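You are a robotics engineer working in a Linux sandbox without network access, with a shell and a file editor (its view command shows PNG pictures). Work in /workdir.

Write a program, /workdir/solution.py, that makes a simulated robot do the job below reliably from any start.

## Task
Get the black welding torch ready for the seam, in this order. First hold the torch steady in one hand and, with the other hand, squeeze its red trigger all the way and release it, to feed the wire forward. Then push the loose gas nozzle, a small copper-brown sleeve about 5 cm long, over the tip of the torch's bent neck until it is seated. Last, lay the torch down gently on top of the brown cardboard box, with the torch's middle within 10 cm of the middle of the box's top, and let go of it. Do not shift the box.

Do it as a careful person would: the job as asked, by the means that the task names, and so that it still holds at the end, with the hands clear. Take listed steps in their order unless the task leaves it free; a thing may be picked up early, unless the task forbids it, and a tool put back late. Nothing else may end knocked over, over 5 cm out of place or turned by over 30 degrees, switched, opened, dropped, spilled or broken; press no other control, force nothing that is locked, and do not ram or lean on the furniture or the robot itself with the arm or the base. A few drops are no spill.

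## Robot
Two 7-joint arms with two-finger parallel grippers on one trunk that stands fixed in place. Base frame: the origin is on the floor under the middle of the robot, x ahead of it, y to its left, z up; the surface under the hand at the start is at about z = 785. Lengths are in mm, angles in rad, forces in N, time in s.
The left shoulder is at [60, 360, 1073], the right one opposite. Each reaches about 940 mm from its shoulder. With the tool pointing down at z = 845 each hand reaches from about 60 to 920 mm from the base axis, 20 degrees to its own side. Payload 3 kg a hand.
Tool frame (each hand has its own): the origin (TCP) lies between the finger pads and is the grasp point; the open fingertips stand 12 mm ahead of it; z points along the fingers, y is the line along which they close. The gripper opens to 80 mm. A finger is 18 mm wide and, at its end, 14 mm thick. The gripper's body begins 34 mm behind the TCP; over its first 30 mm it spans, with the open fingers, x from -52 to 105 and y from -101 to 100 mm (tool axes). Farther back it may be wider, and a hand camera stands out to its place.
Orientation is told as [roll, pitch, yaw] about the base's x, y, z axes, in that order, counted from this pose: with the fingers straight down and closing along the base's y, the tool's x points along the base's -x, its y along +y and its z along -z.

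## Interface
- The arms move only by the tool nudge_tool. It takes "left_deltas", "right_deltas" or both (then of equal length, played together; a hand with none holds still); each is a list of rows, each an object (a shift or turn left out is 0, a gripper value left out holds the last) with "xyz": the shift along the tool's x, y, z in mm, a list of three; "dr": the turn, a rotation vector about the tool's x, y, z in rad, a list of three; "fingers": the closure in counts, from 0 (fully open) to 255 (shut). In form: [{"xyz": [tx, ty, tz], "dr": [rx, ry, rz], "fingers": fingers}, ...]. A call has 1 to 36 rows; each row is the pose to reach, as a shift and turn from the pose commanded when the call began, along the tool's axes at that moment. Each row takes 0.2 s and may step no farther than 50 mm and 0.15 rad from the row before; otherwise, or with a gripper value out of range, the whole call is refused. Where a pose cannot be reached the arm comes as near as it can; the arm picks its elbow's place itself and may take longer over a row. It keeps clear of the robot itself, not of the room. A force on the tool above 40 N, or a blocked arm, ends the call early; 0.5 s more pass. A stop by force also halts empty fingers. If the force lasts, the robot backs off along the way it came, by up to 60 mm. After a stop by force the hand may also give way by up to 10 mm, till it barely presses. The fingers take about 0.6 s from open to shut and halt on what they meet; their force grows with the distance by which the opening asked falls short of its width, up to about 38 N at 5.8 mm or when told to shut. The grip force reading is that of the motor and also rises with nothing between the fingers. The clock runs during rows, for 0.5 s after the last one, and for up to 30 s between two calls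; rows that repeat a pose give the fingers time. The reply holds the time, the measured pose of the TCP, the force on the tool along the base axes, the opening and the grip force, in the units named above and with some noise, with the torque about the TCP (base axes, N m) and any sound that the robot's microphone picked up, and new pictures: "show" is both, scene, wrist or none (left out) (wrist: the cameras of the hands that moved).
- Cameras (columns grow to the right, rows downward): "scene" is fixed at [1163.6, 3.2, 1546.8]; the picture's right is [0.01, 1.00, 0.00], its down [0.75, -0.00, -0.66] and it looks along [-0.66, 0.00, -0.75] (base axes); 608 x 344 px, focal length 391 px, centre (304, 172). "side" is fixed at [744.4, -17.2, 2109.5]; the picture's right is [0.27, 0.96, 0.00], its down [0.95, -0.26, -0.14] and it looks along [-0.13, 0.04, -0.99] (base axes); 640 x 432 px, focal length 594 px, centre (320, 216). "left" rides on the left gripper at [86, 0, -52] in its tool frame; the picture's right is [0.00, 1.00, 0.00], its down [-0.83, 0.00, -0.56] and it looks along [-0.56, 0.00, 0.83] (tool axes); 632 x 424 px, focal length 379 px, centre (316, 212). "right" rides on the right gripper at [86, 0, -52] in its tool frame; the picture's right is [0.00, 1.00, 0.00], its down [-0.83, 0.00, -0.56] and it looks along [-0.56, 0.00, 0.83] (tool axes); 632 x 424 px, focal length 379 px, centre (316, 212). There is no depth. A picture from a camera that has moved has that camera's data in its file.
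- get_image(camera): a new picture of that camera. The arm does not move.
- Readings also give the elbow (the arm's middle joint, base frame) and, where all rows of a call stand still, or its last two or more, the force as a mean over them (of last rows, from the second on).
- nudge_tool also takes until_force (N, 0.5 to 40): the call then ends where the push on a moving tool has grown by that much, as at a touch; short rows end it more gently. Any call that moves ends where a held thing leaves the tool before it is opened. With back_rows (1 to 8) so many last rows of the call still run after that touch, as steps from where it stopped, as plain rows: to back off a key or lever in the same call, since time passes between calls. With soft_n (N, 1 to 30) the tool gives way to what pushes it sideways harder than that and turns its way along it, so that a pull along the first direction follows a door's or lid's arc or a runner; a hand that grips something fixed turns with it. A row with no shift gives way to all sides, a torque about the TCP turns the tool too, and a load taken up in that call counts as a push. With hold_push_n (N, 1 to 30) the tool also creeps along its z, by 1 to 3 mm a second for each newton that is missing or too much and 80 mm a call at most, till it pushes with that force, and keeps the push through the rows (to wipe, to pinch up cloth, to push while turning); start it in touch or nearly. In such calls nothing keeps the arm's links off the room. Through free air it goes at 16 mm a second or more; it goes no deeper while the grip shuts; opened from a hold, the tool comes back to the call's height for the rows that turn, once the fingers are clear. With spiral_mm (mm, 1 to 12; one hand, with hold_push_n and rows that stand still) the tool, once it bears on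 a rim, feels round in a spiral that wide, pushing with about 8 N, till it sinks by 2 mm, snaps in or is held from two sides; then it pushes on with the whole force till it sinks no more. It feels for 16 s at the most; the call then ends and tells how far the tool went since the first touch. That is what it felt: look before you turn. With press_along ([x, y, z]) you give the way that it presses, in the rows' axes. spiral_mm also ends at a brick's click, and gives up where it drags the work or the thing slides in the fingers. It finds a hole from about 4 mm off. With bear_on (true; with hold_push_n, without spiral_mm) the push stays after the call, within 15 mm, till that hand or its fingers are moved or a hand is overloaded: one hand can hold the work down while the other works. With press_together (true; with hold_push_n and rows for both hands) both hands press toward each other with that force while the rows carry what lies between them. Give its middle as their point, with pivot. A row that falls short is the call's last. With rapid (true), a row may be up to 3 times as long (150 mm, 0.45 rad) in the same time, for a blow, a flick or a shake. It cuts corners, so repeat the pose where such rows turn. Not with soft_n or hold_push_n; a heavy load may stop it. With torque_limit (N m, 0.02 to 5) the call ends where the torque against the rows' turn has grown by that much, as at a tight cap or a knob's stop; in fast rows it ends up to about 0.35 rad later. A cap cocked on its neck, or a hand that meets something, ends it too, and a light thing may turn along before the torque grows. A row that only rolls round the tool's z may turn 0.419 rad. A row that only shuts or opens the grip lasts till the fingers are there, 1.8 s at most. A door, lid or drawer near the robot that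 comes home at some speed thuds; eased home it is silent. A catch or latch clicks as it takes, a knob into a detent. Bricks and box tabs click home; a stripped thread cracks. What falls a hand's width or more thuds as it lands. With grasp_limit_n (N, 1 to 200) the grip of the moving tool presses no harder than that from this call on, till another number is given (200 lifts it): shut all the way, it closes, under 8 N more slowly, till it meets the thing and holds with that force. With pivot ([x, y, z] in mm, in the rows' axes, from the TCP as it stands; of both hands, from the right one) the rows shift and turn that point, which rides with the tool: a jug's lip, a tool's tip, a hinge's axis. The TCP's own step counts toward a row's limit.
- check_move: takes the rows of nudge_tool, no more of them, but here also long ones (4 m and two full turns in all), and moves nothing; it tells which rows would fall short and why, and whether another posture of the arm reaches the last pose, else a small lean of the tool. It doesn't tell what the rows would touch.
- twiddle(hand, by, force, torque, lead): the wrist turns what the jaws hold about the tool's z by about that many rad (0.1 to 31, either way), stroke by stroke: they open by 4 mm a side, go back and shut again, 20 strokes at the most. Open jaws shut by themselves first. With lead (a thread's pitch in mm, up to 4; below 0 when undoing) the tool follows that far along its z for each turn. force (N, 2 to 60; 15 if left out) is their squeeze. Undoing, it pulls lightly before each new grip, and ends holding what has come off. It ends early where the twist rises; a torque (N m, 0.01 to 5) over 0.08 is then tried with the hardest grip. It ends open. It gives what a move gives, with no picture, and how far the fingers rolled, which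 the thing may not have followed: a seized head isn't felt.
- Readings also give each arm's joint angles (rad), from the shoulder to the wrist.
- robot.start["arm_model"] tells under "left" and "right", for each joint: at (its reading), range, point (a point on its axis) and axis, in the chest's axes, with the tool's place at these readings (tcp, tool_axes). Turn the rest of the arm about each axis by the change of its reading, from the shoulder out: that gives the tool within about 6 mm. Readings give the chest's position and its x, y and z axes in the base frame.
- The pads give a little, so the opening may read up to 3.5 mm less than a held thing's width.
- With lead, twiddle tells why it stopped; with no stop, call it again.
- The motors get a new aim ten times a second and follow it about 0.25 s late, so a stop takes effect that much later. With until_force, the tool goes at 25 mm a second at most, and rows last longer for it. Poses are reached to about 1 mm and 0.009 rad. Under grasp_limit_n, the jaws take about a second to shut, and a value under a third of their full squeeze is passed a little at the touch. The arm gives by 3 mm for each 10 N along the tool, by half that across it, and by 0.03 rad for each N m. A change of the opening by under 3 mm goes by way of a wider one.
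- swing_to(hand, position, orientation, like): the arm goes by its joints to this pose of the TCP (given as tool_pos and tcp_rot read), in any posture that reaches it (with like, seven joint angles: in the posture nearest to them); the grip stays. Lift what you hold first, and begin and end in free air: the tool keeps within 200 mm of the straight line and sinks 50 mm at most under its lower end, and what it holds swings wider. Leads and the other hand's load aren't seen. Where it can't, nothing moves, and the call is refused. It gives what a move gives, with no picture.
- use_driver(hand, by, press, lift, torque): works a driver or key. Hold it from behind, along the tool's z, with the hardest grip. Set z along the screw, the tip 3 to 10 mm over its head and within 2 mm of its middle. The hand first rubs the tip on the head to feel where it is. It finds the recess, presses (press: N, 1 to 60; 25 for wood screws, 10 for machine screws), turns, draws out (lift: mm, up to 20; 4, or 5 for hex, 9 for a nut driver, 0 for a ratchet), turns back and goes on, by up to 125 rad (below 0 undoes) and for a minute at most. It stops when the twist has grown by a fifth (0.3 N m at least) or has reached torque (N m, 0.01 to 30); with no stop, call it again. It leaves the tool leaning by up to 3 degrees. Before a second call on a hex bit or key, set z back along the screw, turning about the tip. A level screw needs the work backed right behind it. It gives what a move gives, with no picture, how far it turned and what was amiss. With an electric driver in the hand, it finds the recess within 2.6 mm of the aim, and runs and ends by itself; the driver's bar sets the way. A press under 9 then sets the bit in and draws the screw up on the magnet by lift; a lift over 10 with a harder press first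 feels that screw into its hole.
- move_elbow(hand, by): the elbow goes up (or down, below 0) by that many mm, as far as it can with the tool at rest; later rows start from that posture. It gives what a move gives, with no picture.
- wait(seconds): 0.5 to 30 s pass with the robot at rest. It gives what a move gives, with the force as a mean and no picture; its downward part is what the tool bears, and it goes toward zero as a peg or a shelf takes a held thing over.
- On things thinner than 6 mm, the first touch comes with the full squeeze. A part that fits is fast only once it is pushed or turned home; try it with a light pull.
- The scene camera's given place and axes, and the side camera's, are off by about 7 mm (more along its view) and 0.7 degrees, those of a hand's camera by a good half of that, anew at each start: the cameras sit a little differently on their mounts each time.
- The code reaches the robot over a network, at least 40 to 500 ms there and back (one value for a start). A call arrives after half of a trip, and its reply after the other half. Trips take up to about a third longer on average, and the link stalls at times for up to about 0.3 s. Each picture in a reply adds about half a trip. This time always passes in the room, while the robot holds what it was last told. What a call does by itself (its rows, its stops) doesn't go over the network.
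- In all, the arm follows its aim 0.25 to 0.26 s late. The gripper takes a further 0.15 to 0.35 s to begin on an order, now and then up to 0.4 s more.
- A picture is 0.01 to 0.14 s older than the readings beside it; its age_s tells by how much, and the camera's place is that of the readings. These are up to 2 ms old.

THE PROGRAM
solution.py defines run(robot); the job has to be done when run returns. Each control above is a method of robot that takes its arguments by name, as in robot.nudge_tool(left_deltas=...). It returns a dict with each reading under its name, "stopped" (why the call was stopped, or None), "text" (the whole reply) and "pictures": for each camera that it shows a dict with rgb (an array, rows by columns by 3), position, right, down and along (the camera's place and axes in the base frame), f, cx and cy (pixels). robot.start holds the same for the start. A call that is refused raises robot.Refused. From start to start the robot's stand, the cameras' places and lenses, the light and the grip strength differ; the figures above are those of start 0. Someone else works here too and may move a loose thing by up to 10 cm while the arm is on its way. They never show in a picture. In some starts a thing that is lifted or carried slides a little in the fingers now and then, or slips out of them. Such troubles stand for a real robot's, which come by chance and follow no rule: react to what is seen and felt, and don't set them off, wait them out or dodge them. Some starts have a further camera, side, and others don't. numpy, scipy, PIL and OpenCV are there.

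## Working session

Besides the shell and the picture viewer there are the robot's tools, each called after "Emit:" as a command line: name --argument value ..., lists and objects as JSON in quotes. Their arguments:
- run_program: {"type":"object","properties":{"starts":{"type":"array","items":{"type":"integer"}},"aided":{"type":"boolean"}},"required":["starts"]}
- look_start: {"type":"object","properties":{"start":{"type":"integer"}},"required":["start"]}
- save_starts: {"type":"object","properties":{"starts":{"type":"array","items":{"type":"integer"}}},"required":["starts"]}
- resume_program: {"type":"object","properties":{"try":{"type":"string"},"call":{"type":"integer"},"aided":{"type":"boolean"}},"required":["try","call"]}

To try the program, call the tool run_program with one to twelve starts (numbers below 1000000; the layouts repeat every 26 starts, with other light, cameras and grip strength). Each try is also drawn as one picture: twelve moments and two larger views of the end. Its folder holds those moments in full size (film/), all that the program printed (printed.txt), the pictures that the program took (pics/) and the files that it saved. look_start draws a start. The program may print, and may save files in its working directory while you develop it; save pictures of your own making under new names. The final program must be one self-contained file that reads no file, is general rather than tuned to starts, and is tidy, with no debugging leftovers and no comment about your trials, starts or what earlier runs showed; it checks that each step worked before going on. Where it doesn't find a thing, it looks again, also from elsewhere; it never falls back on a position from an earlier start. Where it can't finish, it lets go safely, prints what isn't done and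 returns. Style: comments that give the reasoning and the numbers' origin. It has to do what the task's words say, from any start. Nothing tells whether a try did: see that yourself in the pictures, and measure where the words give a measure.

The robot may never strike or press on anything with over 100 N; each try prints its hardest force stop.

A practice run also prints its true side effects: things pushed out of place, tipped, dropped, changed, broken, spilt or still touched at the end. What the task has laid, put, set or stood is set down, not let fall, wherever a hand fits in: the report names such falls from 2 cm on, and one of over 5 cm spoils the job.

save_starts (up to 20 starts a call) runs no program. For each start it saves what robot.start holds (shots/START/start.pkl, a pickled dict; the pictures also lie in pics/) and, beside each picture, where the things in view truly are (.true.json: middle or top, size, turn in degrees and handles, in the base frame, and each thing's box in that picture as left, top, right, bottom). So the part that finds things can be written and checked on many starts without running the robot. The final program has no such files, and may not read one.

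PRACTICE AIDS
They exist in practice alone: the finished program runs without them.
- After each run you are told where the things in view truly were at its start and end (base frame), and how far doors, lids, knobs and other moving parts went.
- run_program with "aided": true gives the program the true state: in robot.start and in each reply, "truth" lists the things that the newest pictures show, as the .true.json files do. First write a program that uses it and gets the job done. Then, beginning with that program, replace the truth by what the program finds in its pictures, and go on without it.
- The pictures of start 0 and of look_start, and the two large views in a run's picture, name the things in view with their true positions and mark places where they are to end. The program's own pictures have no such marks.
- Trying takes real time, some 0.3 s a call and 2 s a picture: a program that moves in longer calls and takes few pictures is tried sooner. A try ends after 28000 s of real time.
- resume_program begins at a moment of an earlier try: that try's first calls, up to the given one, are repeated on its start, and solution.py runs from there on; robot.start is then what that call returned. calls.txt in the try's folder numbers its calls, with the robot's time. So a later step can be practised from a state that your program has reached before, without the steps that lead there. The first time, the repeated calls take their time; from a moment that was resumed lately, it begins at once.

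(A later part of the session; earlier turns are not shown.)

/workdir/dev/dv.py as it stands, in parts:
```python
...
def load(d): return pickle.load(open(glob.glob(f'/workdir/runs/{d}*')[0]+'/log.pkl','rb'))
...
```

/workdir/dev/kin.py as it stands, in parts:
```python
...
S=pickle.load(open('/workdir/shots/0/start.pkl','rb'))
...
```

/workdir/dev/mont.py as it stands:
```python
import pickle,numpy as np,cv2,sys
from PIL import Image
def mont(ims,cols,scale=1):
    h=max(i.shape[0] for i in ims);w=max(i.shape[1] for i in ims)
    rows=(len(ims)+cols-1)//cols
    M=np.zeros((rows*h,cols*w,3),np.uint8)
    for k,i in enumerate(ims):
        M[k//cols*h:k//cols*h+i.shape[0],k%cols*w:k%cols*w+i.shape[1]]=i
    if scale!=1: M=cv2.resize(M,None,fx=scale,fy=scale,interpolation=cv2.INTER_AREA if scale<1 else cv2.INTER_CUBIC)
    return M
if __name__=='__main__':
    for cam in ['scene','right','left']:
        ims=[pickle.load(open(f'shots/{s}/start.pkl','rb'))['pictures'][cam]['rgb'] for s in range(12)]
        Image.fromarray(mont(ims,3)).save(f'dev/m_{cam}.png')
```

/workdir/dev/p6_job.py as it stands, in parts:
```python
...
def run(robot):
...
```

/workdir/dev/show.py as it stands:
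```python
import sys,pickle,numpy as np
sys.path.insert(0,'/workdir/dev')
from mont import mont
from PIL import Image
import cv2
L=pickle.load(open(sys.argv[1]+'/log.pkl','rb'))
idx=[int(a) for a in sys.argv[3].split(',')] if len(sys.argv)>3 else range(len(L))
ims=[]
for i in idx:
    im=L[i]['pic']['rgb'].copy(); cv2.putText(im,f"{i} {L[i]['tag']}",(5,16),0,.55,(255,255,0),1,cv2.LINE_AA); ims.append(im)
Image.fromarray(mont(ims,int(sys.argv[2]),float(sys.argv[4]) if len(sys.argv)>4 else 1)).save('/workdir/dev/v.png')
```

```bash
cd /workdir; grep -a "#" runs/022_start0/trace.txt | grep -av "truth w" | sed -e 's/  */ /g' | cut -c1-210 | head -90
```

```text
 # mount [ 3.47 -1.66 -9. -4.37 -1.72 1.11] 784.68 1167
 # nozzle [600.23 219.61 837.26] 0.73
 # mount [ 2.22 -2.39 5.42 -6.35 0.95 -6.25] 784.45 571
 # carton [790.3 -10.01 854.31] 0.55
 # torch [561.43 -58.02 803.59] [ 0.8 -1.5 130.4] 0.58 edge 447.98
 # seek carton [790.22 -10.41 854.42] [ 0. -0. 0.1] 0.69
 # seek torch [559.91 -56.71 804.23] [ 0.9 0.4 130.4] 0.64
 # work pose [ 587.98 -107. 803.68] [ 0. 0. 80.]
 # grasp [ 602.65 -107. 806.88] [-12. 0.4 130.4] 7.05
 # check [-1.47 -0.39 -0.21] [3.2 0.2 0.2] 0.53
 # held [-0.06 -2.08 -2.27] [-2.8 -0.7 -0.1] 0.69
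 # touch 2.23
 # seek torch [591.34 -47.76 802.85] [-1.4 1.6 82. ] 0.78
 # grasp [ 576.39 -154.67 805.9 ] [ -0. -13.4 82. ] 42.44
 # check [ 0.04 0.01 -0.04] [-0.5 1. -0.6] 0.67
 # held [ 1.9 -0.43 -2.7 ] [-4.2 9.2 1.1] 0.72
 # squeeze -30 43.8 True
 # held [-0.72 0.37 3.24] [1.8 1.4 0.1] 0.75
 # touch 4.3
 # seek carton [790.49 -10.37 854.14] [ 0.1 -0.2 0.1] 0.62
 # seek torch [586.63 -50.48 802.96] [-0.6 1.8 83.7] 0.78
 # seek nozzle [600.04 219.61 837.56] [-180. 0. -180.] 0.83
 # nozzle rooms [18. 33. 43. 3. 64. 70. 76. 57. 46.]
 # joints [-0.066, 0.279, 0.37, 2.347, -1.292, 0.489, 1.965]
 # nozzle check [1.96 0.99 0. ] 0.91
 # held nozzle [ 0.18 -0.24 0.97] [0.2 0.1 0. ] 0.76
 # joints [-0.456, 0.318, 0.67, 2.41, 0.002, 0.517, 1.407]
 # TROUBLE stopped in row 11 (left hand): the held thing left the tool; the commanded pose is now the measured one
 # seek carton [790.25 -10.29 854.25] [ 0. -0.1 0.1] 0.73
 # seek torch [586.71 -50.11 802.7 ] [-1.3 1.5 83.8] 0.77
 # seek nozzle [553.74 298.77 793.53] [ 179.9 -90. -105.4] 0.92
 # seek nozzle [554.13 298.86 793.19] [ -0.4 -90. 74.8] 0.96
 # nozzle rooms [117.]
 # joints [-0.358, 0.36, 0.314, 2.246, 0.6, 0.845, 0.782]
 # nozzle check [0.07 0.04 0. ] 0.98
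 # held nozzle [-0.04 -0.26 0.14] [ 0.2 -0. -0. ] 0.82
 # TROUBLE stopped in row 7 (left hand): the held thing left the tool; the commanded pose is now the measured one
 # seek carton [790.3 -10.35 854.28] [-0. -0.2 0.1] 0.68
 # seek torch [587.1 -48.54 802.66] [-2.6 2. 83.6] 0.78
 # seek nozzle [494.63 315.46 793.5 ] [ 0.4 -90. 67.8] 0.95
 # seek nozzle [494.36 315.64 793.26] [ 176.2 -90. -107.4] 0.92
 # nozzle rooms [128.]
 # joints [-0.356, 0.246, 0.269, 2.402, 0.602, 0.876, 0.635]
 # nozzle check [-0.08 0.29 0. ] 1.0
 # held nozzle [-0.03 0. 0.21] [ 0. -0. -0.] 0.88
 # TROUBLE stopped in row 9 (left hand): the held thing left the tool; the commanded pose is now the measured one
 # seek carton [790.17 -10.23 854.05] [ 0. -0.2 0.1] 0.72
 # seek torch [586.73 -50.53 802.76] [-0.5 1.9 83.6] 0.78
 # seek nozzle [523.42 307.23 793.3 ] [ 2.6 -90. 69.8] 0.88
 # nozzle rooms [122.]
 # joints [-0.147, 0.284, 0.082, 2.33, 0.684, 0.885, 0.661]
 # nozzle check [-0.36 -0.03 0. ] 0.93
 # held nozzle [ 0.15 -0.3 -0.09] [0.2 0.1 0. ] 0.81
 # joints [-0.11, 0.271, 0.115, 2.368, 0.728, 0.838, 0.681]
 # joints [0.07, 0.218, 0.295, 2.461, 1.611, 0.171, 1.105]
 # grasp [594.53 19. 806.13] [-14. 1.9 83.6] 9.44
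 # check [ 0.24 -0.16 0.03] [-1.1 0.3 -0.4] 0.66
 # held nozzle [0.03 0.31 0.09] [-0.2 0. -0. ] 0.88
 # tip [ 3.45 3.07 -5.41] [-5.4 0.2 -0.1] 0.81 [499.48 184.44 820.58]
 # held nozzle [-0.26 0.1 0.44] [-0.1 -0.2 0. ] 0.76
 # tip [-0.78 1.44 -0.61] [-0.4 0.1 0.4] 0.73 [498.59 185.07 831.71]
 # s 80 at 79.8 push -0.3 side [0.12 0.13 0.3 ] [593.9 17.5 834.6] chest axes: [[1.0, 0.0, -0.0001], [0.0, 1.0, 0.0], [0.0001, 0.0, 1.0]]
 # s 72 at 72.7 push -0.2 side [0.07 0.07 0.28] [593.9 17.6 834.6] chest axes: [[1.0, 0.0, -0.0001], [0.0, 1.0, 0.0], [0.0001, 0.0, 1.0]]
 # s 64 at 67.3 push 3.3 side [0.52 0.51 0.15] [595.8 16.2 834.3] chest axes: [[1.0, 0.0, -0.0001], [0.0, 1.0, 0.0], [0.0001, 0.0, 1.0]]
 # s 56 at 60.4 push 5.9 side [ 1.12 1.05 -1.1 ] [596.4 15.3 834.9] chest axes: [[1.0, 0.0, -0.0001], [0.0, 1.0, 0.0], [0.0001, 0.0, 1.0]]
 # s 50 at 59.6 push 11.5 side [ 1.43 1.34 -1.03] [598. 12.7 834.7] chest axes: [[1.0, 0.0, -0.0001], [0.0, 1.0, 0.0], [0.0001, 0.0, 1.0]]
 # s 46 at 58.6 push 16.1 side [ 2.4 2.27 -1.14] [599.9 10.7 834.4] chest axes: [[1.0, 0.0, -0.0001], [0.0, 1.0, 0.0], [0.0001, 0.0, 1.0]]
 # s 43 at 57.4 push 20.5 side [ 3.64 3.46 -0.93] [601.2 8.5 834.1] chest axes: [[1.0, 0.0, -0.0001], [0.0, 1.0, 0.0], [0.0001, 0.0, 1.0]]
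 # s 40 at 56.8 push 24.3 side [ 4.82 4.61 -0.41] [602.4 6.5 833.4] chest axes: [[1.0, 0.0, -0.0001], [0.0, 1.0, 0.0], [0.0001, 0.0, 1.0]]
 # s 38 at 45.9 push 17.8 side [ 5.21 4.98 -0.28] [599.3 9. 833.5] chest axes: [[1.0, 0.0, -0.0001], [0.0, 1.0, 0.0], [0.0001, 0.0, 1.0]]
 # s 36 at 45.6 push 16.7 side [3.83 3.69 0.76] [599.3 9.5 833. ] chest axes: [[1.0, 0.0, -0.0001], [0.0, 1.0, 0.0], [0.0001, 0.0, 1.0]]
 # s 34 at 44.7 push 17.5 side [3.55 3.42 0.94] [599.8 9.2 833. ] chest axes: [[1.0, 0.0, -0.0001], [0.0, 1.0, 0.0], [0.0001, 0.0, 1.0]]
 # s 32 at 43.0 push 17.8 side [4.03 3.9 1.1 ] [599.9 9.2 833. ] chest axes: [[1.0, 0.0, -0.0001], [0.0, 1.0, 0.0], [0.0001, 0.0, 1.0]]
 # s 30 at 42.1 push 18.7 side [3.98 3.82 0.24] [600.4 9. 833.4] chest axes: [[1.0, 0.0, -0.0001], [0.0, 1.0, 0.0], [0.0001, 0.0, 1.0]]
 # s 28 at 42.0 push 20.7 side [3.98 3.84 0.78] [600.9 8.2 832.9] chest axes: [[1.0, 0.0, -0.0001], [0.0, 1.0, 0.0], [0.0001, 0.0, 1.0]]
 # s 26 at 41.7 push 24.1 side [ 4.74 4.53 -0.33] [602.1 6.3 833.4] chest axes: [[1.0, 0.0, -0.0001], [0.0, 1.0, 0.0], [0.0001, 0.0, 1.0]]
 # [-6.68 15.47 0.38]
 # seek carton [790.15 -10.21 854.47] [-0. -0. 0.1] 0.73
 # seek torch [586.22 -50.97 802.79] [-11.5 1.8 83.4] 0.74
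 # grasp [ 578.66 -116.51 804.83] [-0. 1.8 83.4] 8.22
 # check [-0.94 0.15 0.09] [ 4.1 0.1 -0.2] 0.69
 # TROUBLE the right hand does not reach [774. -37. 919.]
 # seek carton [790.19 -10.4 854.22] [-0. -0. 0.1] 0.68
 # seek torch [584.27 -50.97 803.25] [ 1.9 1.9 84.3] 0.73
 # grasp [ 577.71 -116.61 805.39] [ 0. 1.9 84.3] 9.4
 # check [-0.38 -0.06 0.12] [-1.3 0.4 -0.1] 0.69
 # TROUBLE the right hand does not reach [775. -37. 919.]
 # seek carton [789.76 -10.3 854.43] [-0. -0. 0.1] 0.72
 # seek torch [583.67 -51.46 803.36] [ 1.9 2. 85.4] 0.73
 # grasp [ 578.42 -117.21 805.64] [ 0. 2. 85.4] 8.64
```

```bash
cd /workdir; for r in 022_start0 022_start203; do echo == $r; grep -a -B5 "left the tool" runs/$r/trace.txt | grep -av TROUBLE | sed -e 's/  */ /g' -e 's/, /,/g' -e 's/; the commanded.*//' | cut -c1-190; done
```

```text
== 022_start0
 # held nozzle [ 0.18 -0.24 0.97] [0.2 0.1 0. ] 0.76
100 244.5 l fit_nozzle n5 [601.8 220.2 849.7] [ 0 -30 30] F [0.9,0.2,-0.2] T [0.02,0.0,-0.01] w 17.7 38.1 
101 247.1 l fit_nozzle n9 [601. 219.8 849.7] [ 0 0 30] F [0.6,-0.2,-0.8] T [-0.05,0.04,-0.01] w 17.7 38.2 
102 250.3 l fit_nozzle n12 [532.4 224.8 849.9] [ 0 11 70] F [-0.3,-0.5,-0.3] T [0.0,-0.01,0.03] w 17.7 37.9 
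 # joints [-0.456,0.318,0.67,2.41,0.002,0.517,1.407]
103 253.9 l fit_nozzle n20 [532.1 224.9 851.6] [ 0 33 100] F [-0.7,0.9,-0.2] T [0.04,-0.01,-0.03] w 0.0 30.4 stopped in row 11 (left hand): the held thing left the tool
--
131 319.8 l take<take_nozzle n2 [553.6 293.4 819.2] [ 0 33 75] F [-0.6,-0.3,0.4] T [0.0,0.0,0.02] w 39.9 0.0 
132 321.9 l take<take_nozzle n7 [549.5 282.4 800.6] [ 0 33 74] F [-0.1,0.7,0.8] T [-0.02,-0.01,0.0] w 39.9 0.0 
133 323.7 l grip<take n2 [549.4 282.3 800.7] [ 0 33 74] F [-0.3,-0.5,0.0] T [-0.01,0.0,0.05] w 17.2 38.4 
134 324.9 l fit_nozzle n2 [549.4 282.3 800.7] [ 0 33 74] F [0.4,-0.4,0.1] T [0.03,0.02,-0.02] w 17.2 38.6 pic 
 # held nozzle [-0.04 -0.26 0.14] [ 0.2 -0. -0. ] 0.82
135 327.8 l fit_nozzle n7 [548.2 281.5 848.9] [ 0 33 74] F [0.4,0.3,0.7] T [-0.01,0.02,0.02] w 0.1 29.2 stopped in row 7 (left hand): the held thing left the tool
--
162 393.0 l take<take_nozzle n7 [488. 298.6 800.8] [ 0 33 69] F [-0.2,-0.9,-0.5] T [0.01,-0.01,0.0] w 39.6 0.0 
163 394.6 l grip<take n2 [488.1 298.7 800.8] [ 0 33 69] F [-0.1,1.0,0.1] T [0.04,-0.02,-0.03] w 17.3 38.3 
164 395.8 l fit_nozzle n2 [488.1 298.7 800.8] [ 0 33 69] F [0.2,-0.2,-0.5] T [0.0,0.02,-0.04] w 17.3 37.9 pic 
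 # held nozzle [-0.03 0. 0.21] [ 0. -0. -0.] 0.88
165 398.2 l fit_nozzle n7 [487.2 299.4 849.5] [ 0 33 69] F [-1.3,-0.4,-0.9] T [-0.01,-0.02,0.01] w 17.3 38.0 
166 400.8 l fit_nozzle n10 [487.9 298.2 848.5] [ 0 5 69] F [-0.2,-1.1,0.4] T [0.03,-0.03,0.01] w 0.0 29.1 stopped in row 9 (left hand): the held thing left the tool
== 022_start203
114 256.3 l measure_tip<fit_nozzle n8 [566.7 170.6 855.1] [ 2 58 133] F [0.3,0.2,-0.4] T [-0.03,0.03,-0.01] w 13.1 27.6 ['left hand out of reach,approached as far as the arm can: row 1 (row 
115 257.1 l measure_tip<fit_nozzle n8 [564.3 169.3 856. ] [ 2 58 133] F [0.0,-0.6,-1.0] T [0.01,0.02,0.03] w 13.1 27.3 ['left hand out of reach,approached as far as the arm can: row 1 (row 1
116 261.7 l let_go n20 [608.2 169.1 855.8] [ 1 14 66] F [0.2,0.1,-0.9] T [0.02,-0.01,-0.02] w 12.8 27.5 
117 266.3 l let_go n20 [650.8 169.2 855.4] [ 0 -30 0] F [0.3,0.1,-0.4] T [-0.01,-0.04,-0.03] w 12.8 28.1 
118 269.0 l let_go n10 [650.7 170.2 818.2] [ 0 -30 -1] F [-0.1,0.3,-0.1] T [0.01,0.01,-0.05] w 0.0 22.1 stopped in row 10 (left hand): the held thing left the tool
--
 # held nozzle [-0.08 -0.03 0.08] [ 0. -0.1 -0. ] 0.76
152 341.3 l fit_nozzle n7 [691.1 172.8 849.9] [ 0 33 174] F [0.7,0.5,-0.3] T [0.02,-0.01,0.0] w 17.2 28.6 
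153 343.9 l fit_nozzle n10 [690. 171.8 848.7] [ 0 0 174] F [-0.4,-0.5,-0.4] T [0.02,0.01,0.01] w 17.2 27.9 
154 348.7 l fit_nozzle n21 [652.4 173.5 849. ] [ 0 4 -100] F [-0.5,-0.2,-0.1] T [-0.02,0.0,-0.01] w 17.2 28.1 
155 353.5 l fit_nozzle n21 [614.2 174.6 849.2] [ 0 8 -15] F [0.5,-0.6,0.4] T [-0.03,0.0,0.01] w 0.0 21.7 
156 354.3 l fit_nozzle n21 [614.2 174.6 849.2] [ 0 8 -15] F [0.5,-0.1,0.0] T [-0.02,-0.02,0.01] w 0.0 22.1 stopped in row 1 (left hand): the held thing left the tool
--
183 409.1 l take<take_nozzle n7 [607.4 176. 819.5] [ 0 -30 30] F [-1.0,-0.5,-0.3] T [0.01,0.0,0.0] w 39.7 0.0 
184 410.5 l grip<take n2 [607.4 176.1 819.2] [ 0 -30 30] F [-0.1,-0.5,0.1] T [0.0,0.03,0.0] w 17.4 28.5 
185 411.6 l fit_nozzle n2 [607.4 176.1 819.3] [ 0 -30 30] F [0.6,-0.2,-0.9] T [-0.01,-0.01,-0.01] w 17.4 28.2 pic 
 # held nozzle [-0.18 0. 0.28] [-0. -0.1 0. ] 0.73
186 413.5 l fit_nozzle n6 [607.4 176.5 848.9] [ 0 -30 30] F [0.1,-0.1,-0.8] T [0.02,0.02,0.01] w 0.0 21.5 
187 414.3 l fit_nozzle n9 [607.2 176.1 848.8] [ 0 -30 30] F [-0.2,-0.1,0.0] T [0.01,-0.02,-0.04] w 0.0 22.0 stopped in row 1 (left hand): the held thing left the tool
```

```bash
cd /workdir; for r in 022_start202 022_start203; do echo == $r; grep -a "#" runs/$r/trace.txt | grep -av "truth w\|seek carton" | sed -e 's/  */ /g' -e 's/chest axes.*//' | cut -c1-150 | sed -n '15,62p'; done
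```

```text
== 022_start202
 # held [2.9 0.35 0.45] [ 1.2 11.9 1.5] 0.76
 # squeeze -32 43.4 True
 # held [-1.78 0.92 -0.08] [ 0.7 0.3 -0.6] 0.71
 # touch 3.78
 # seek torch [599.53 -45.64 802.94] [-0.8 2. 81.6] 0.78
 # seek nozzle [600.05 220.13 837.75] [-180. -0. 180.] 0.97
 # nozzle rooms [35. 36. 49. 10. 49. 59. 72. 57. 46.]
 # joints [-0.333, 0.328, 0.642, 2.339, -1.372, 0.559, 1.991]
 # nozzle check [ 1.38 0.98 -0.02] 0.85
 # held nozzle [0.11 0.03 0.97] [-0. 0.1 -0. ] 0.76
 # joints [-0.459, 0.368, 0.651, 2.34, -0.042, 0.541, 1.419]
 # joints [-1.251, 1.396, 1.328, 2.613, 0.534, -0.55, 1.129]
 # grasp [611.89 38.41 806.05] [-14. 2. 81.6] 5.89
 # check [ 0.49 0.11 -0.17] [ 0.2 0.5 -0.3] 0.63
 # TROUBLE the left hand does not reach [488. 171. 854.]
 # seek torch [600.69 -45.38 803.15] [-0.4 2.1 82.2] 0.79
 # seek nozzle [599.1 220.51 837.54] [180. -0. 180.] 0.98
 # nozzle rooms [35. 36. 49. 10. 49. 59. 72. 58. 47.]
 # joints [0.3, 0.264, -0.01, 2.358, -1.201, 0.394, 1.92]
 # nozzle check [ 0.58 0.38 -0.03] 0.89
 # held nozzle [-0.08 0.1 0.44] [-0.1 -0.1 0. ] 0.73
 # joints [-0.22, 0.319, 0.431, 2.337, 0.124, 0.548, 1.306]
 # joints [-0.836, 0.489, 0.96, 2.421, 2.227, 0.431, 0.079]
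 # grasp [612.29 38.76 806.06] [-14. 2.1 82.2] 5.61
 # check [ 0.64 -0.24 -0.17] [ 0.1 0.5 -0.2] 0.63
 # held nozzle [-0.11 -0.09 -0.72] [ 0.1 -0.1 -0. ] 0.73
 # tip [ 3.48 3.35 -3.32] [-1.2 0.5 -1.4] 0.83 [522.54 194.2 828.65]
 # s 80 at 81.3 push 0.2 side [-0.02 -0.02 -0.03] [613.1 37.8 829.9] 
 # s 72 at 72.5 push 0.0 side [-0.05 -0.04 0.08] [613.1 37.8 829.9] 
 # s 64 at 68.0 push 5.1 side [ 0.19 0.17 -0.29] [614.3 35.8 829.8] 
 # s 56 at 61.3 push 7.8 side [ 0.98 0.84 -0.06] [615.3 34.2 829.3] 
 # s 50 at 60.5 push 13.4 side [ 0.86 0.75 -0.22] [617.6 32. 829.3] 
 # s 46 at 59.5 push 19.0 side [ 0.88 0.77 -0.24] [619.8 29.1 829.1] 
 # s 43 at 58.5 push 22.8 side [ 1.77 1.53 -0.12] [620.9 27.6 828.6] 
 # s 40 at 49.4 push 18.5 side [ 2.38 2.06 -0.18] [618.9 29.4 829.1] 
 # s 38 at 48.4 push 18.0 side [1.82 1.54 0.84] [619. 29.4 828.3] 
 # s 36 at 46.9 push 18.0 side [1.6 1.35 1.02] [618.9 29.5 828.2] 
 # s 34 at 45.5 push 18.2 side [1.53 1.28 1.27] [619.1 29.3 828. ] 
 # s 32 at 43.8 push 18.3 side [1.69 1.43 1.13] [619.1 29.3 828.1] 
 # s 30 at 43.5 push 20.5 side [ 2.41 2.08 -0.26] [620. 28.2 828.8] 
 # s 28 at 43.5 push 23.3 side [ 3.46 2.99 -0.38] [620.5 26.7 828.7] 
 # s 26 at 41.0 push 24.8 side [2.45 2.09 1.03] [621.6 26.3 828.1] 
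 # [-8.88 16.01 1.25]
 # seek torch [601.27 -45.36 803.34] [-10.2 2. 82.1] 0.75
 # grasp [ 592.15 -110.69 807.02] [-12. 2. 82.1] 7.52
 # check [-1.13 0.36 0.09] [-0.3 0.3 -0.1] 0.69
 # TROUBLE the right hand does not reach [775. -38. 918.]
 # seek torch [590.98 -49.32 802.75] [ 2.9 2.3 86.9] 0.76
== 022_start203
 # held [ 1.53 1.41 -2.1 ] [-0.6 11.2 1.9] 0.77
 # squeeze -32 42.8 True
 # held [0.04 0.58 1.63] [-0.2 0.5 -0.1] 0.76
 # touch 4.45
 # seek torch [625.36 -98.74 802.95] [-1.8 1.8 83. ] 0.79
 # seek nozzle [649.73 169.51 837.32] [-180. -0. 180.] 0.96
 # nozzle rooms [12. 32. 40. 5. 67. 72. 75. 57. 46.]
 # joints [0.396, 0.391, -0.178, 2.227, -1.25, 0.061, 1.485]
 # nozzle check [ 0.64 0.17 -0.03] 0.93
 # held nozzle [ 0.12 -0.24 0.18] [0.2 0.1 0. ] 0.73
 # joints [-0.131, 0.401, 0.431, 2.224, 0.072, 0.567, 1.426]
 # joints [-1.009, 1.23, 1.203, 2.552, 0.202, -0.571, 1.616]
 # grasp [635.77 -14.42 802.05] [-6. 1.8 83. ] 5.05
 # check [ 0.24 0.7 -0.03] [-1.3 0.2 -0.6] 0.62
 # TROUBLE the left hand does not reach [509. 114. 851.]
 # seek torch [625.89 -99.39 803.16] [-1.7 1.7 83. ] 0.79
 # seek nozzle [673.73 173.64 793.05] [ -2.8 -89.9 177.3] 0.87
 # nozzle rooms [30.]
 # joints [-0.552, 0.705, 0.806, 2.07, -1.803, 0.428, -1.581]
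 # nozzle check [-0.46 0.56 0.01] 0.89
 # held nozzle [-0.08 -0.03 0.08] [ 0. -0.1 -0. ] 0.76
 # TROUBLE stopped in row 1 (left hand): the held thing left the tool; the commanded pose is now the measured one
 # seek torch [626.11 -99.36 803.01] [-1.6 1.7 83. ] 0.78
 # seek nozzle [607.6 175.95 837.25] [-180. -0. 180.] 0.97
 # seek nozzle [607.55 175.79 837.16] [-180. -0. 180.] 0.96
 # nozzle rooms [33. 39. 52. 16. 54. 68. 72. 58. 45.]
 # joints [-0.038, 0.339, 0.435, 2.271, -1.257, 0.56, 1.976]
 # nozzle check [ 0.52 0.27 -0.01] 0.8
 # held nozzle [-0.18 0. 0.28] [-0. -0.1 0. ] 0.73
 # TROUBLE stopped in row 1 (left hand): the held thing left the tool; the commanded pose is now the measured one
 # seek torch [625.97 -99.43 803.05] [-1.7 1.8 83. ] 0.79
 # seek nozzle [563.67 106.34 793.66] [180. -90. 11.5] 0.72
 # seek nozzle [564.58 106.09 792.93] [ 2.4 -89.9 -170.2] 0.9
 # nozzle rooms [-1.]
 # TROUBLE there is no room for the hand at the nozzle
```

```bash
cd /workdir; cat dev/kin.py; grep -a -B7 -m1 "TROUBLE the right hand does not" runs/022_start0/trace.txt | sed -e 's/  */ /g' | cut -c1-420; awk '$1>=99 && $1<=114' runs/022_start203/trace.txt | sed -e 's/  */ /g' | cut -c1-170
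```

```text
import pickle,numpy as np
exec(open('/workdir/dev/lib0.py').read())
from scipy.optimize import least_squares
S=pickle.load(open('/workdir/shots/0/start.pkl','rb'))
CH=np.array([0,0,1073.])
def fk(h,q,all=False):
    m=S['arm_model'][h];R=np.eye(3);t=np.zeros(3);pts=[]
    for a,p,q0,qi in zip(m['axis'],m['point'],m['at'],q):
        pts.append(R@p+t+CH)
        Q=rv(unit(a)*(qi-q0)); t=t+R@(np.array(p)-Q@p); R=R@Q
    out=R@m['tcp']+t+CH, R@np.array(m['tool_axes']).T
    return out+(pts,) if all else out
def ik(h,p,R,q0=None,w=.3):
    m=S['arm_model'][h];lo,hi=np.array(m['range']).T
    q0=np.array(m['at'] if q0 is None else q0); mid=(lo+hi)/2
    def res(q):
        a,B=fk(h,q); return np.r_[a-p,300*Rot.from_matrix(B.T@R).as_rotvec(),w*(q-q0),3*((q-mid)/(hi-lo)*2)**5]
    r=least_squares(res,np.clip(q0,lo+1e-3,hi-1e-3),bounds=(lo,hi))
    return r.x,np.linalg.norm(r.fun[:6]),np.minimum(r.x-lo,hi-r.x).min()
def track(h,poses,q=None,n=8):
    q=np.array(S['arm_model'][h]['at']) if q is None else q
    for p,R in poses:
        a,A=fk(h,q);w=Rot.from_matrix(A.T@R).as_rotvec();worst=0
        for k in range(1,n+1):
            q,e,m=ik(h,a+(np.array(p)-a)*k/n,A@rv(w*k/n),q,3);worst=max(worst,e)
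        pts=fk(h,q,True)[2]
        print(h,np.round(p),q.round(2),'err %.1f margin %.2f'%(worst,m),'elbow',pts[3].round(),'wrist',pts[4].round())
    return q
def frame(z,x):
    z=unit(z);x=unit(np.asarray(x,float)-z*np.dot(x,z));return np.c_[x,np.cross(z,x),z]
def az(a,e=0): a,e=np.radians([a,e]); return np.array([np.cos(a)*np.cos(e),np.sin(a)*np.cos(e),np.sin(e)])
279 627.5 r take<take_torch n2 [ 578.8 -116.4 827.4] [ 0 2 83] F [0.0, -0.2, 0.9] T [0.01, 0.01, 0.01] w 47.9 0.1 
280 629.7 r take<take_torch n7 [ 578. -116.3 805.1] [ 0 1 83] F [-1.0, -1.0, -0.2] T [-0.04, -0.02, 0.0] w 47.9 0.0 
281 631.3 r grip<take n2 [ 578.1 -116.3 805.1] [ 0 1 83] F [-0.2, -0.1, 0.9] T [-0.01, 0.01, 0.0] w 34.5 38.7 
282 634.9 r lay_torch<lay_on_carton n14 [ 578.1 -116.5 918.6] [ 0 2 84] F [0.4, -0.2, -6.4] T [-0.07, -0.28, 0.21] w 34.4 37.7 
283 637.4 r lay_torch<lay_on_carton n13 [726.9 -56. 917.9] [ 9 0 65] F [-0.9, -1.3, -5.8] T [-0.12, -0.31, 0.34] w 34.4 38.0 ['right hand out of reach, approached as far as the arm can: row 9 (row 9: joint 1 at its end (1 is at the shoulder); short by 4.0 mm and 0.0 rad)']
284 638.4 r lay_torch<lay_on_carton n5 [728.1 -55.8 917.5] [ 9 0 66] F [0.1, -0.9, -6.2] T [-0.12, -0.29, 0.34] w 34.4 37.8 ['right hand out of reach, approached as far as the arm can: row 1 (row 1: joint 1 at its end (1 is at the shoulder); short by 8.0 mm and 0.017 rad)']
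285 639.4 r lay_torch<lay_on_carton n5 [727.9 -55.8 918.3] [ 9 0 66] F [0.3, -1.6, -6.3] T [-0.07, -0.31, 0.35] w 34.4 37.7 ['right hand out of reach, approached as far as the arm can: row 1 (row 1: joint 1 at its end (1 is at the shoulder); short by 8.0 mm and 0.017 rad)']
 # TROUBLE the right hand does not reach [774. -37. 919.]
 99 223.6 l fit_nozzle n2 [650.4 169.6 819.2] [ 0 -30 0] F [-0.7, -0.3, 0.0] T [0.02, 0.03, -0.02] w 17.5 27.7 pic 
100 225.6 l fit_nozzle n6 [650.6 170.6 849.4] [ 0 -30 0] F [0.3, -0.2, -0.6] T [0.01, 0.0, -0.03] w 17.5 27.8 
101 228.2 l fit_nozzle n9 [649.7 169.1 849.2] [0 0 0] F [0.5, -0.8, -0.4] T [0.0, -0.03, 0.0] w 17.5 28.1 
102 232.4 l fit_nozzle n18 [575.7 175.6 849.2] [ 0 12 70] F [0.9, 0.5, 0.0] T [-0.03, 0.01, -0.01] w 13.2 27.7 
103 237.3 l fit_nozzle n20 [574.6 176.2 853.9] [ 2 57 133] F [0.3, -0.3, 0.2] T [0.0, 0.03, 0.0] w 13.1 28.1 
104 240.9 r take_torch<fit_nozzle n15 [624.7 -11.3 901.4] [-6 2 83] F [0.2, -0.1, 0.2] T [0.0, 0.0, 0.01] w 79.7 0.0 
105 241.9 r take_torch<fit_nozzle n2 [624.6 -11.4 901.3] [-6 2 83] F [0.7, -0.6, -0.2] T [0.0, 0.03, 0.0] w 79.7 0.1 pic 
106 246.2 r take<take_torch n8 [633.9 -13.6 822.4] [-6 2 83] F [0.3, 0.4, -0.2] T [-0.01, 0.01, -0.04] w 30.3 0.1 
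107 247.3 r take<take_torch n2 [633.5 -12.6 824.3] [-6 2 83] F [0.8, 0.8, 0.7] T [-0.03, 0.0, 0.0] w 30.3 0.0 
108 249.4 r take<take_torch n7 [636.1 -15.7 802.7] [-6 2 83] F [-0.3, 0.5, 0.1] T [0.0, 0.02, -0.01] w 30.3 0.0 
109 250.8 r grip<take n2 [636.1 -15.9 802.7] [-6 2 83] F [-0.2, 0.5, 0.5] T [0.02, -0.01, 0.0] w 13.0 27.8 
110 252.6 r measure_tip<fit_nozzle n6 [635.9 -16.8 825.4] [-6 -5 83] F [-0.8, 0.3, -2.8] T [-0.13, 0.03, 0.01] w 13.0 28.1 
111 253.4 l measure_tip<fit_nozzle n2 [574.4 176.6 853.8] [ 1 57 133] F [0.5, -0.6, -0.9] T [0.01, -0.02, -0.01] w 13.1 27.6 ['left hand out of reach, approached as far a
112 254.4 l measure_tip<fit_nozzle n2 [574.4 176.6 853.8] [ 2 57 133] F [0.1, -0.5, 0.4] T [0.01, 0.0, 0.05] w 13.1 28.2 pic 
113 255.5 l measure_tip<fit_nozzle n9 [569.5 172.5 854.5] [ 2 58 133] F [-0.6, 0.2, -0.1] T [0.03, 0.01, 0.0] w 13.1 28.7 ['left hand out of reach, approached as far as t
114 256.3 l measure_tip<fit_nozzle n8 [566.7 170.6 855.1] [ 2 58 133] F [0.3, 0.2, -0.4] T [-0.03, 0.03, -0.01] w 13.1 27.6 ['left hand out of reach, approached as far as
```

```bash
cd /workdir; python3 - <<'E'
import pickle,subprocess
L=pickle.load(open('runs/022_start202/log.pkl','rb'))
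idx=[i for i,l in enumerate(L) if 'fit_nozzle' in l['tag'] and 'take' not in l['tag']]
print([(i,L[i]['tag']) for i in idx])
subprocess.run(['python3','dev/show.py','runs/022_start202','3',','.join(map(str,idx[-9:])),'0.85'])
E
```

```text
[(29, '100 fit_nozzle'), (31, '113 measure_tip<fit_nozzle'), (39, '151 fit_nozzle'), (41, '165 measure_tip<fit_nozzle'), (42, '167 measure_tip<fit_nozzle'), (43, '169 measure_tip<fit_nozzle'), (44, '178 fit_nozzle'), (45, '185 fit_nozzle'), (46, '190 fit_nozzle'), (47, '195 fit_nozzle'), (48, '200 fit_nozzle'), (49, '209 fit_nozzle'), (50, '212 fit_nozzle'), (51, '214 fit_nozzle'), (52, '216 fit_nozzle')]
```

View /workdir/dev/v.png

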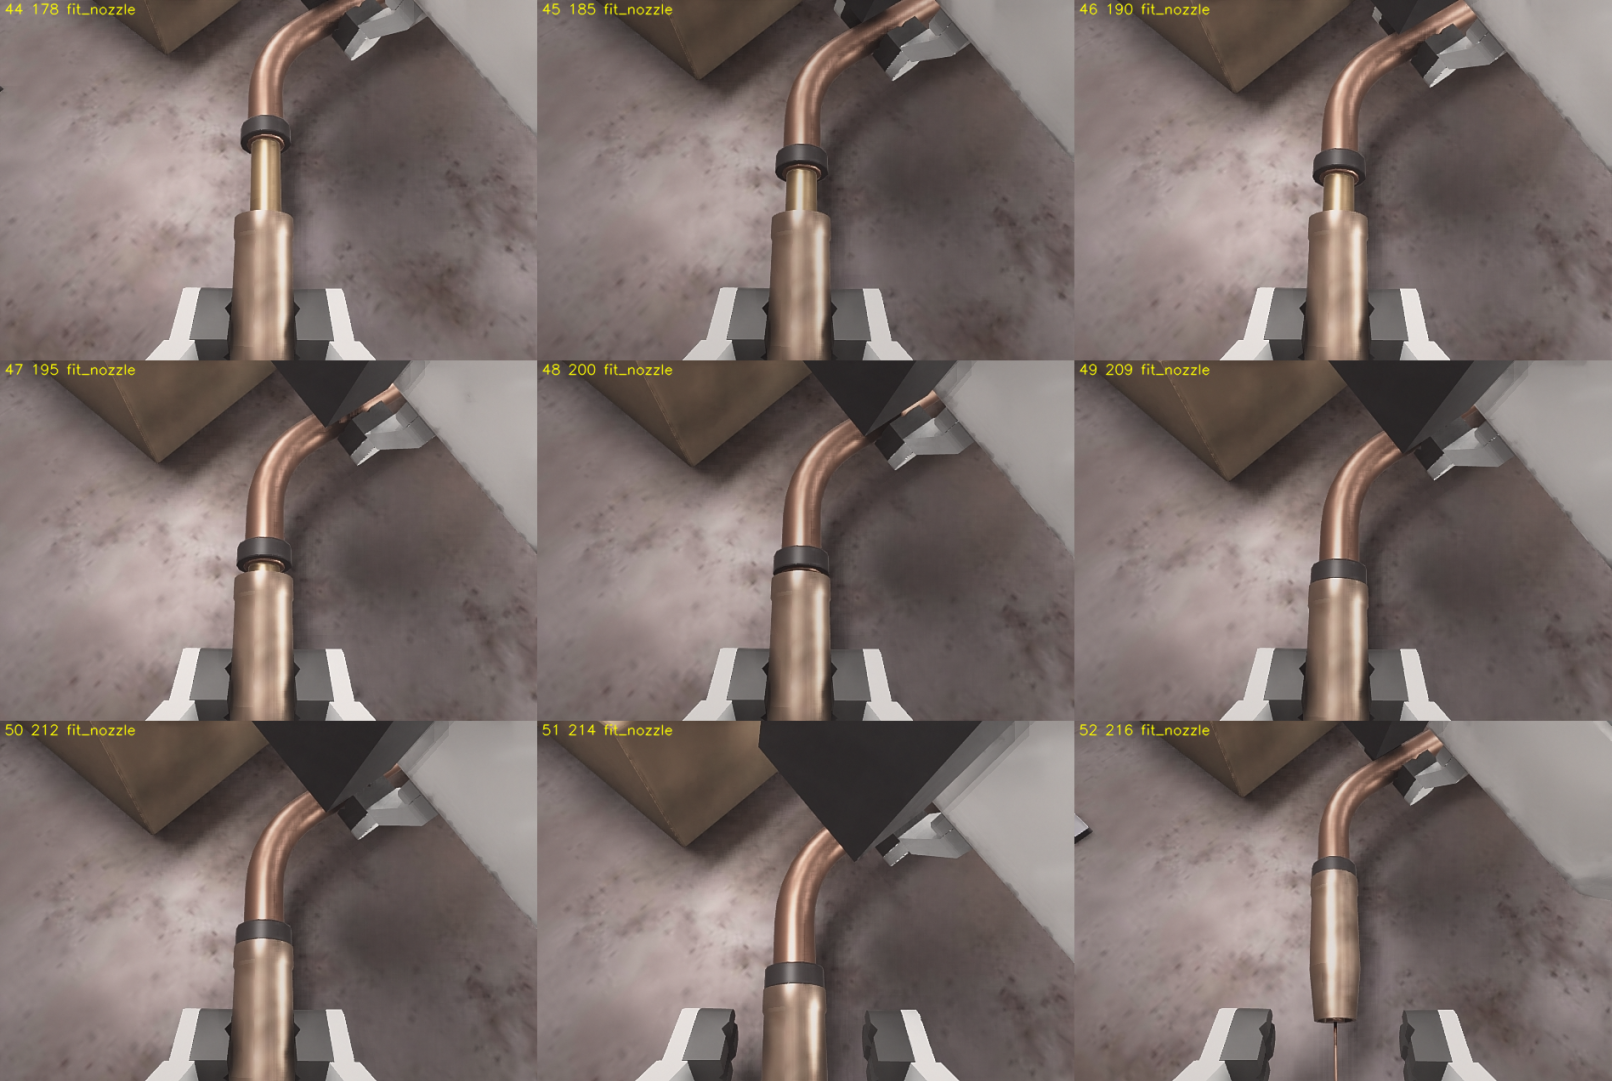

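```bash
cd /workdir; grep -a "heard" runs/022_*/trace.txt | sed -e 's/  */ /g' | cut -c1-200; awk '$1>=193 && $1<=214' runs/022_start202/trace.txt | grep -av force | sed -e 's/  */ /g' | cut -c1-130; python3 - <<'E'
import pickle,subprocess
L=pickle.load(open('runs/022_start203/log.pkl','rb'))
idx=[i for i,l in enumerate(L) if l['tag'].split()[0] in ('99','112')]
subprocess.run(['python3','dev/show.py','runs/022_start203','2',','.join(map(str,idx)),'1'])
E
```

```text
runs/022_start0/trace.txt: 64 168.6 l feed_wire n1 [581.1 -75.2 846.1] [ 5 -25 -98] F [0.6, -1.2, -0.9] T [-0.01, 0.06, -0.05] w 43.8 36.7 ['heard: click']
runs/022_start0/trace.txt:246 557.9 l fit_nozzle n2 [555.9 124.9 840.9] [ 0 34 134] F [-8.2, 17.3, -0.7] T [0.17, 0.14, -0.02] w 17.0 37.9 ['heard: snap']
runs/022_start202/trace.txt: 63 182.4 l feed_wire n1 [587.9 -72.5 848.5] [ -1 -27 -98] F [1.0, -0.2, 0.4] T [-0.03, -0.04, 0.02] w 43.4 25.0 ['heard: click']
runs/022_start202/trace.txt:201 497.4 l fit_nozzle n4 [576.8 131.6 826.2] [ 0 59 131] F [-10.6, 14.9, 1.1] T [-0.03, -0.02, 0.02] w 17.6 25.2 ['heard: snap']
runs/022_start203/trace.txt: 64 155.7 l feed_wire n1 [ 614.8 -126.2 845.5] [ 1 -26 -96] F [2.4, -2.2, -0.2] T [0.01, 0.04, 0.0] w 42.8 28.2 ['heard: click']
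193 484.0 l fit_nozzle n2 [573.4 134.9 827.2] [ 0 59 131] F [-9.4, 14.7, 0.9] T [-0.01, 0.04, 0.0] w 17.6 25.1 
195 487.1 l fit_nozzle n2 [573.4 134.9 827.2] [ 0 59 131] F [-10.4, 15.0, 0.5] T [-0.01, -0.01, 0.05] w 17.6 24.9 pic 
196 488.7 l fit_nozzle n2 [574.7 133.8 826.6] [ 0 59 130] F [-9.6, 14.8, 1.2] T [0.02, 0.02, 0.05] w 17.6 24.6 
198 492.3 l fit_nozzle n4 [575.7 132.9 826. ] [ 0 59 131] F [-9.1, 15.2, 2.0] T [-0.01, -0.02, 0.06] w 17.6 25.0 
200 495.4 l fit_nozzle n2 [575.8 132.9 826. ] [ 0 59 131] F [-9.6, 15.5, 0.0] T [-0.02, -0.03, 0.02] w 17.6 25.7 pic 
201 497.4 l fit_nozzle n4 [576.8 131.6 826.2] [ 0 59 131] F [-10.6, 14.9, 1.1] T [-0.03, -0.02, 0.02] w 17.6 25.2 ['heard: snap']
203 501.0 l fit_nozzle n4 [578. 130.3 826.7] [ 0 59 130] F [-10.1, 17.1, -1.4] T [-0.03, 0.07, 0.04] w 17.6 24.8 
205 504.6 l fit_nozzle n4 [578.5 128.8 826.9] [ 0 59 131] F [-11.3, 20.4, -1.2] T [0.06, 0.01, 0.02] w 17.6 25.4 
207 508.1 l fit_nozzle n4 [581.4 126.5 826.1] [ 0 59 131] F [-14.6, 20.9, 0.8] T [-0.05, -0.01, -0.02] w 17.7 25.0 
209 511.3 l fit_nozzle n2 [581.4 126.4 826.1] [ 0 59 131] F [-13.4, 20.8, 0.4] T [-0.03, 0.01, -0.04] w 17.7 25.2 pic 
210 513.9 l fit_nozzle n7 [577.7 129.2 826. ] [ 0 59 131] F [-9.1, 15.4, 0.8] T [0.04, 0.04, 0.07] w 17.7 24.4 
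212 517.0 l fit_nozzle n2 [577.6 129.2 825.9] [ 0 59 131] F [-8.8, 16.2, 1.4] T [0.02, 0.02, 0.04] w 17.7 24.8 pic 
213 519.0 l grip<fit_nozzle n2 [579.6 123.7 827.1] [ 0 59 130] F [-3.1, 5.9, 0.8] T [-0.02, 0.01, -0.01] w 39.5 0.0 
214 520.4 l fit_nozzle n2 [579.6 123.7 827.1] [ -1 59 130] F [-2.4, 5.8, 1.7] T [-0.02, 0.01, -0.03] w 39.5 0.1 pic 
```

View /workdir/dev/v.png

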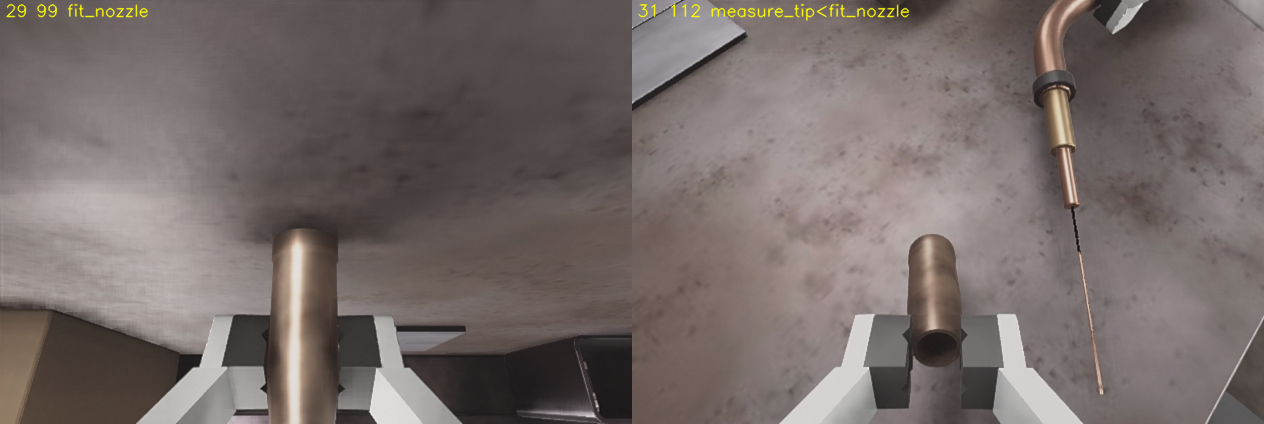

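```bash
cd /workdir; python3 - <<'E'
exec(open('dev/kin.py').read())
np.set_printoptions(precision=2,suppress=True,linewidth=170)
for h in ('left','right'): print(h,np.array(S['arm_model'][h]['range']).T)
import pickle
for r in ('022_start0','022_start202'):
    L=pickle.load(open(f'runs/{r}/log.pkl','rb'))
    for l in L:
        if l['cam']=='right' and 'take_torch' in l['tag']: print(r,l['tag'],l['last']['right_joint angles'],l['last']['right_elbow'])
E
cat > dev/e12.py <<'E'

def run(robot):
    r = robot.nudge_tool(left_deltas=[{"fingers": 255}] * 3, right_deltas=[{"fingers": 255}] * 3)
    print(r['left_grip_force'], r['right_grip_force'], r['time_s'])
E
```

```text
left [[-2.86 -1.73 -2.86  0.1  -2.86 -0.58 -3.65]
 [ 2.86  1.73  2.86  3.04  2.86  3.12  2.08]]
right [[-2.86 -1.73 -2.86  0.1  -2.86 -0.58 -3.65]
 [ 2.86  1.73  2.86  3.04  2.86  3.12  2.08]]
022_start0 29 take_torch<lay_out [0.862, 0.293, -0.421, 2.257, 0.389, 0.428, -2.145] [189.9, -257.2, 1354.6]
022_start0 52 take_torch<feed_wire [1.089, 0.302, -0.775, 2.272, 0.714, 0.661, -1.653] [180.4, -251.1, 1356.9]
022_start0 197 take_torch<fit_nozzle [2.731, -1.141, -1.763, 1.878, -1.457, 1.295, -0.017] [362.5, -403.2, 1188.3]
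022_start0 277 take_torch<lay_on_carton [2.363, -1.183, -1.669, 2.018, -1.265, 1.356, -0.271] [325.9, -507.1, 1184.8]
022_start0 302 take_torch<lay_on_carton [2.358, -1.281, -1.62, 2.012, -1.335, 1.438, -0.265] [332.7, -514.4, 1156.4]
022_start0 327 take_torch<lay_on_carton [2.367, -1.29, -1.618, 1.998, -1.34, 1.447, -0.291] [332.4, -513.3, 1155.1]
022_start0 352 take_torch<lay_on_carton [2.361, -1.292, -1.618, 2.009, -1.349, 1.447, -0.307] [332.6, -516.3, 1155.5]
022_start202 29 take_torch<lay_out [0.84, 0.298, -0.4, 2.244, 0.382, 0.443, -2.136] [195.5, -253.4, 1353.5]
022_start202 52 take_torch<feed_wire [1.009, 0.295, -0.691, 2.255, 0.67, 0.653, -1.593] [185.3, -259.1, 1358.6]
022_start202 106 take_torch<fit_nozzle [2.855, -1.038, -1.887, 1.773, -1.342, 1.213, -0.028] [353.3, -365.9, 1211.8]
022_start202 157 take_torch<fit_nozzle [2.791, -1.3, -1.686, 1.777, -1.571, 1.438, -0.014] [379.5, -387.7, 1145.5]
022_start202 232 take_torch<lay_on_carton [2.337, -1.271, -1.613, 2.131, -1.555, 1.389, -0.094] [328.6, -521.8, 1162.9]
022_start202 258 take_torch<lay_on_carton [2.339, -1.342, -1.588, 2.073, -1.492, 1.457, -0.248] [330.9, -525.2, 1143.3]
022_start202 284 take_torch<lay_on_carton [2.33, -1.265, -1.621, 2.086, -1.443, 1.384, -0.269] [327.3, -524.2, 1163.1]
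022_start202 309 take_torch<lay_on_carton [2.335, -1.271, -1.621, 2.077, -1.436, 1.386, -0.3] [327.9, -520.1, 1160.7]
```

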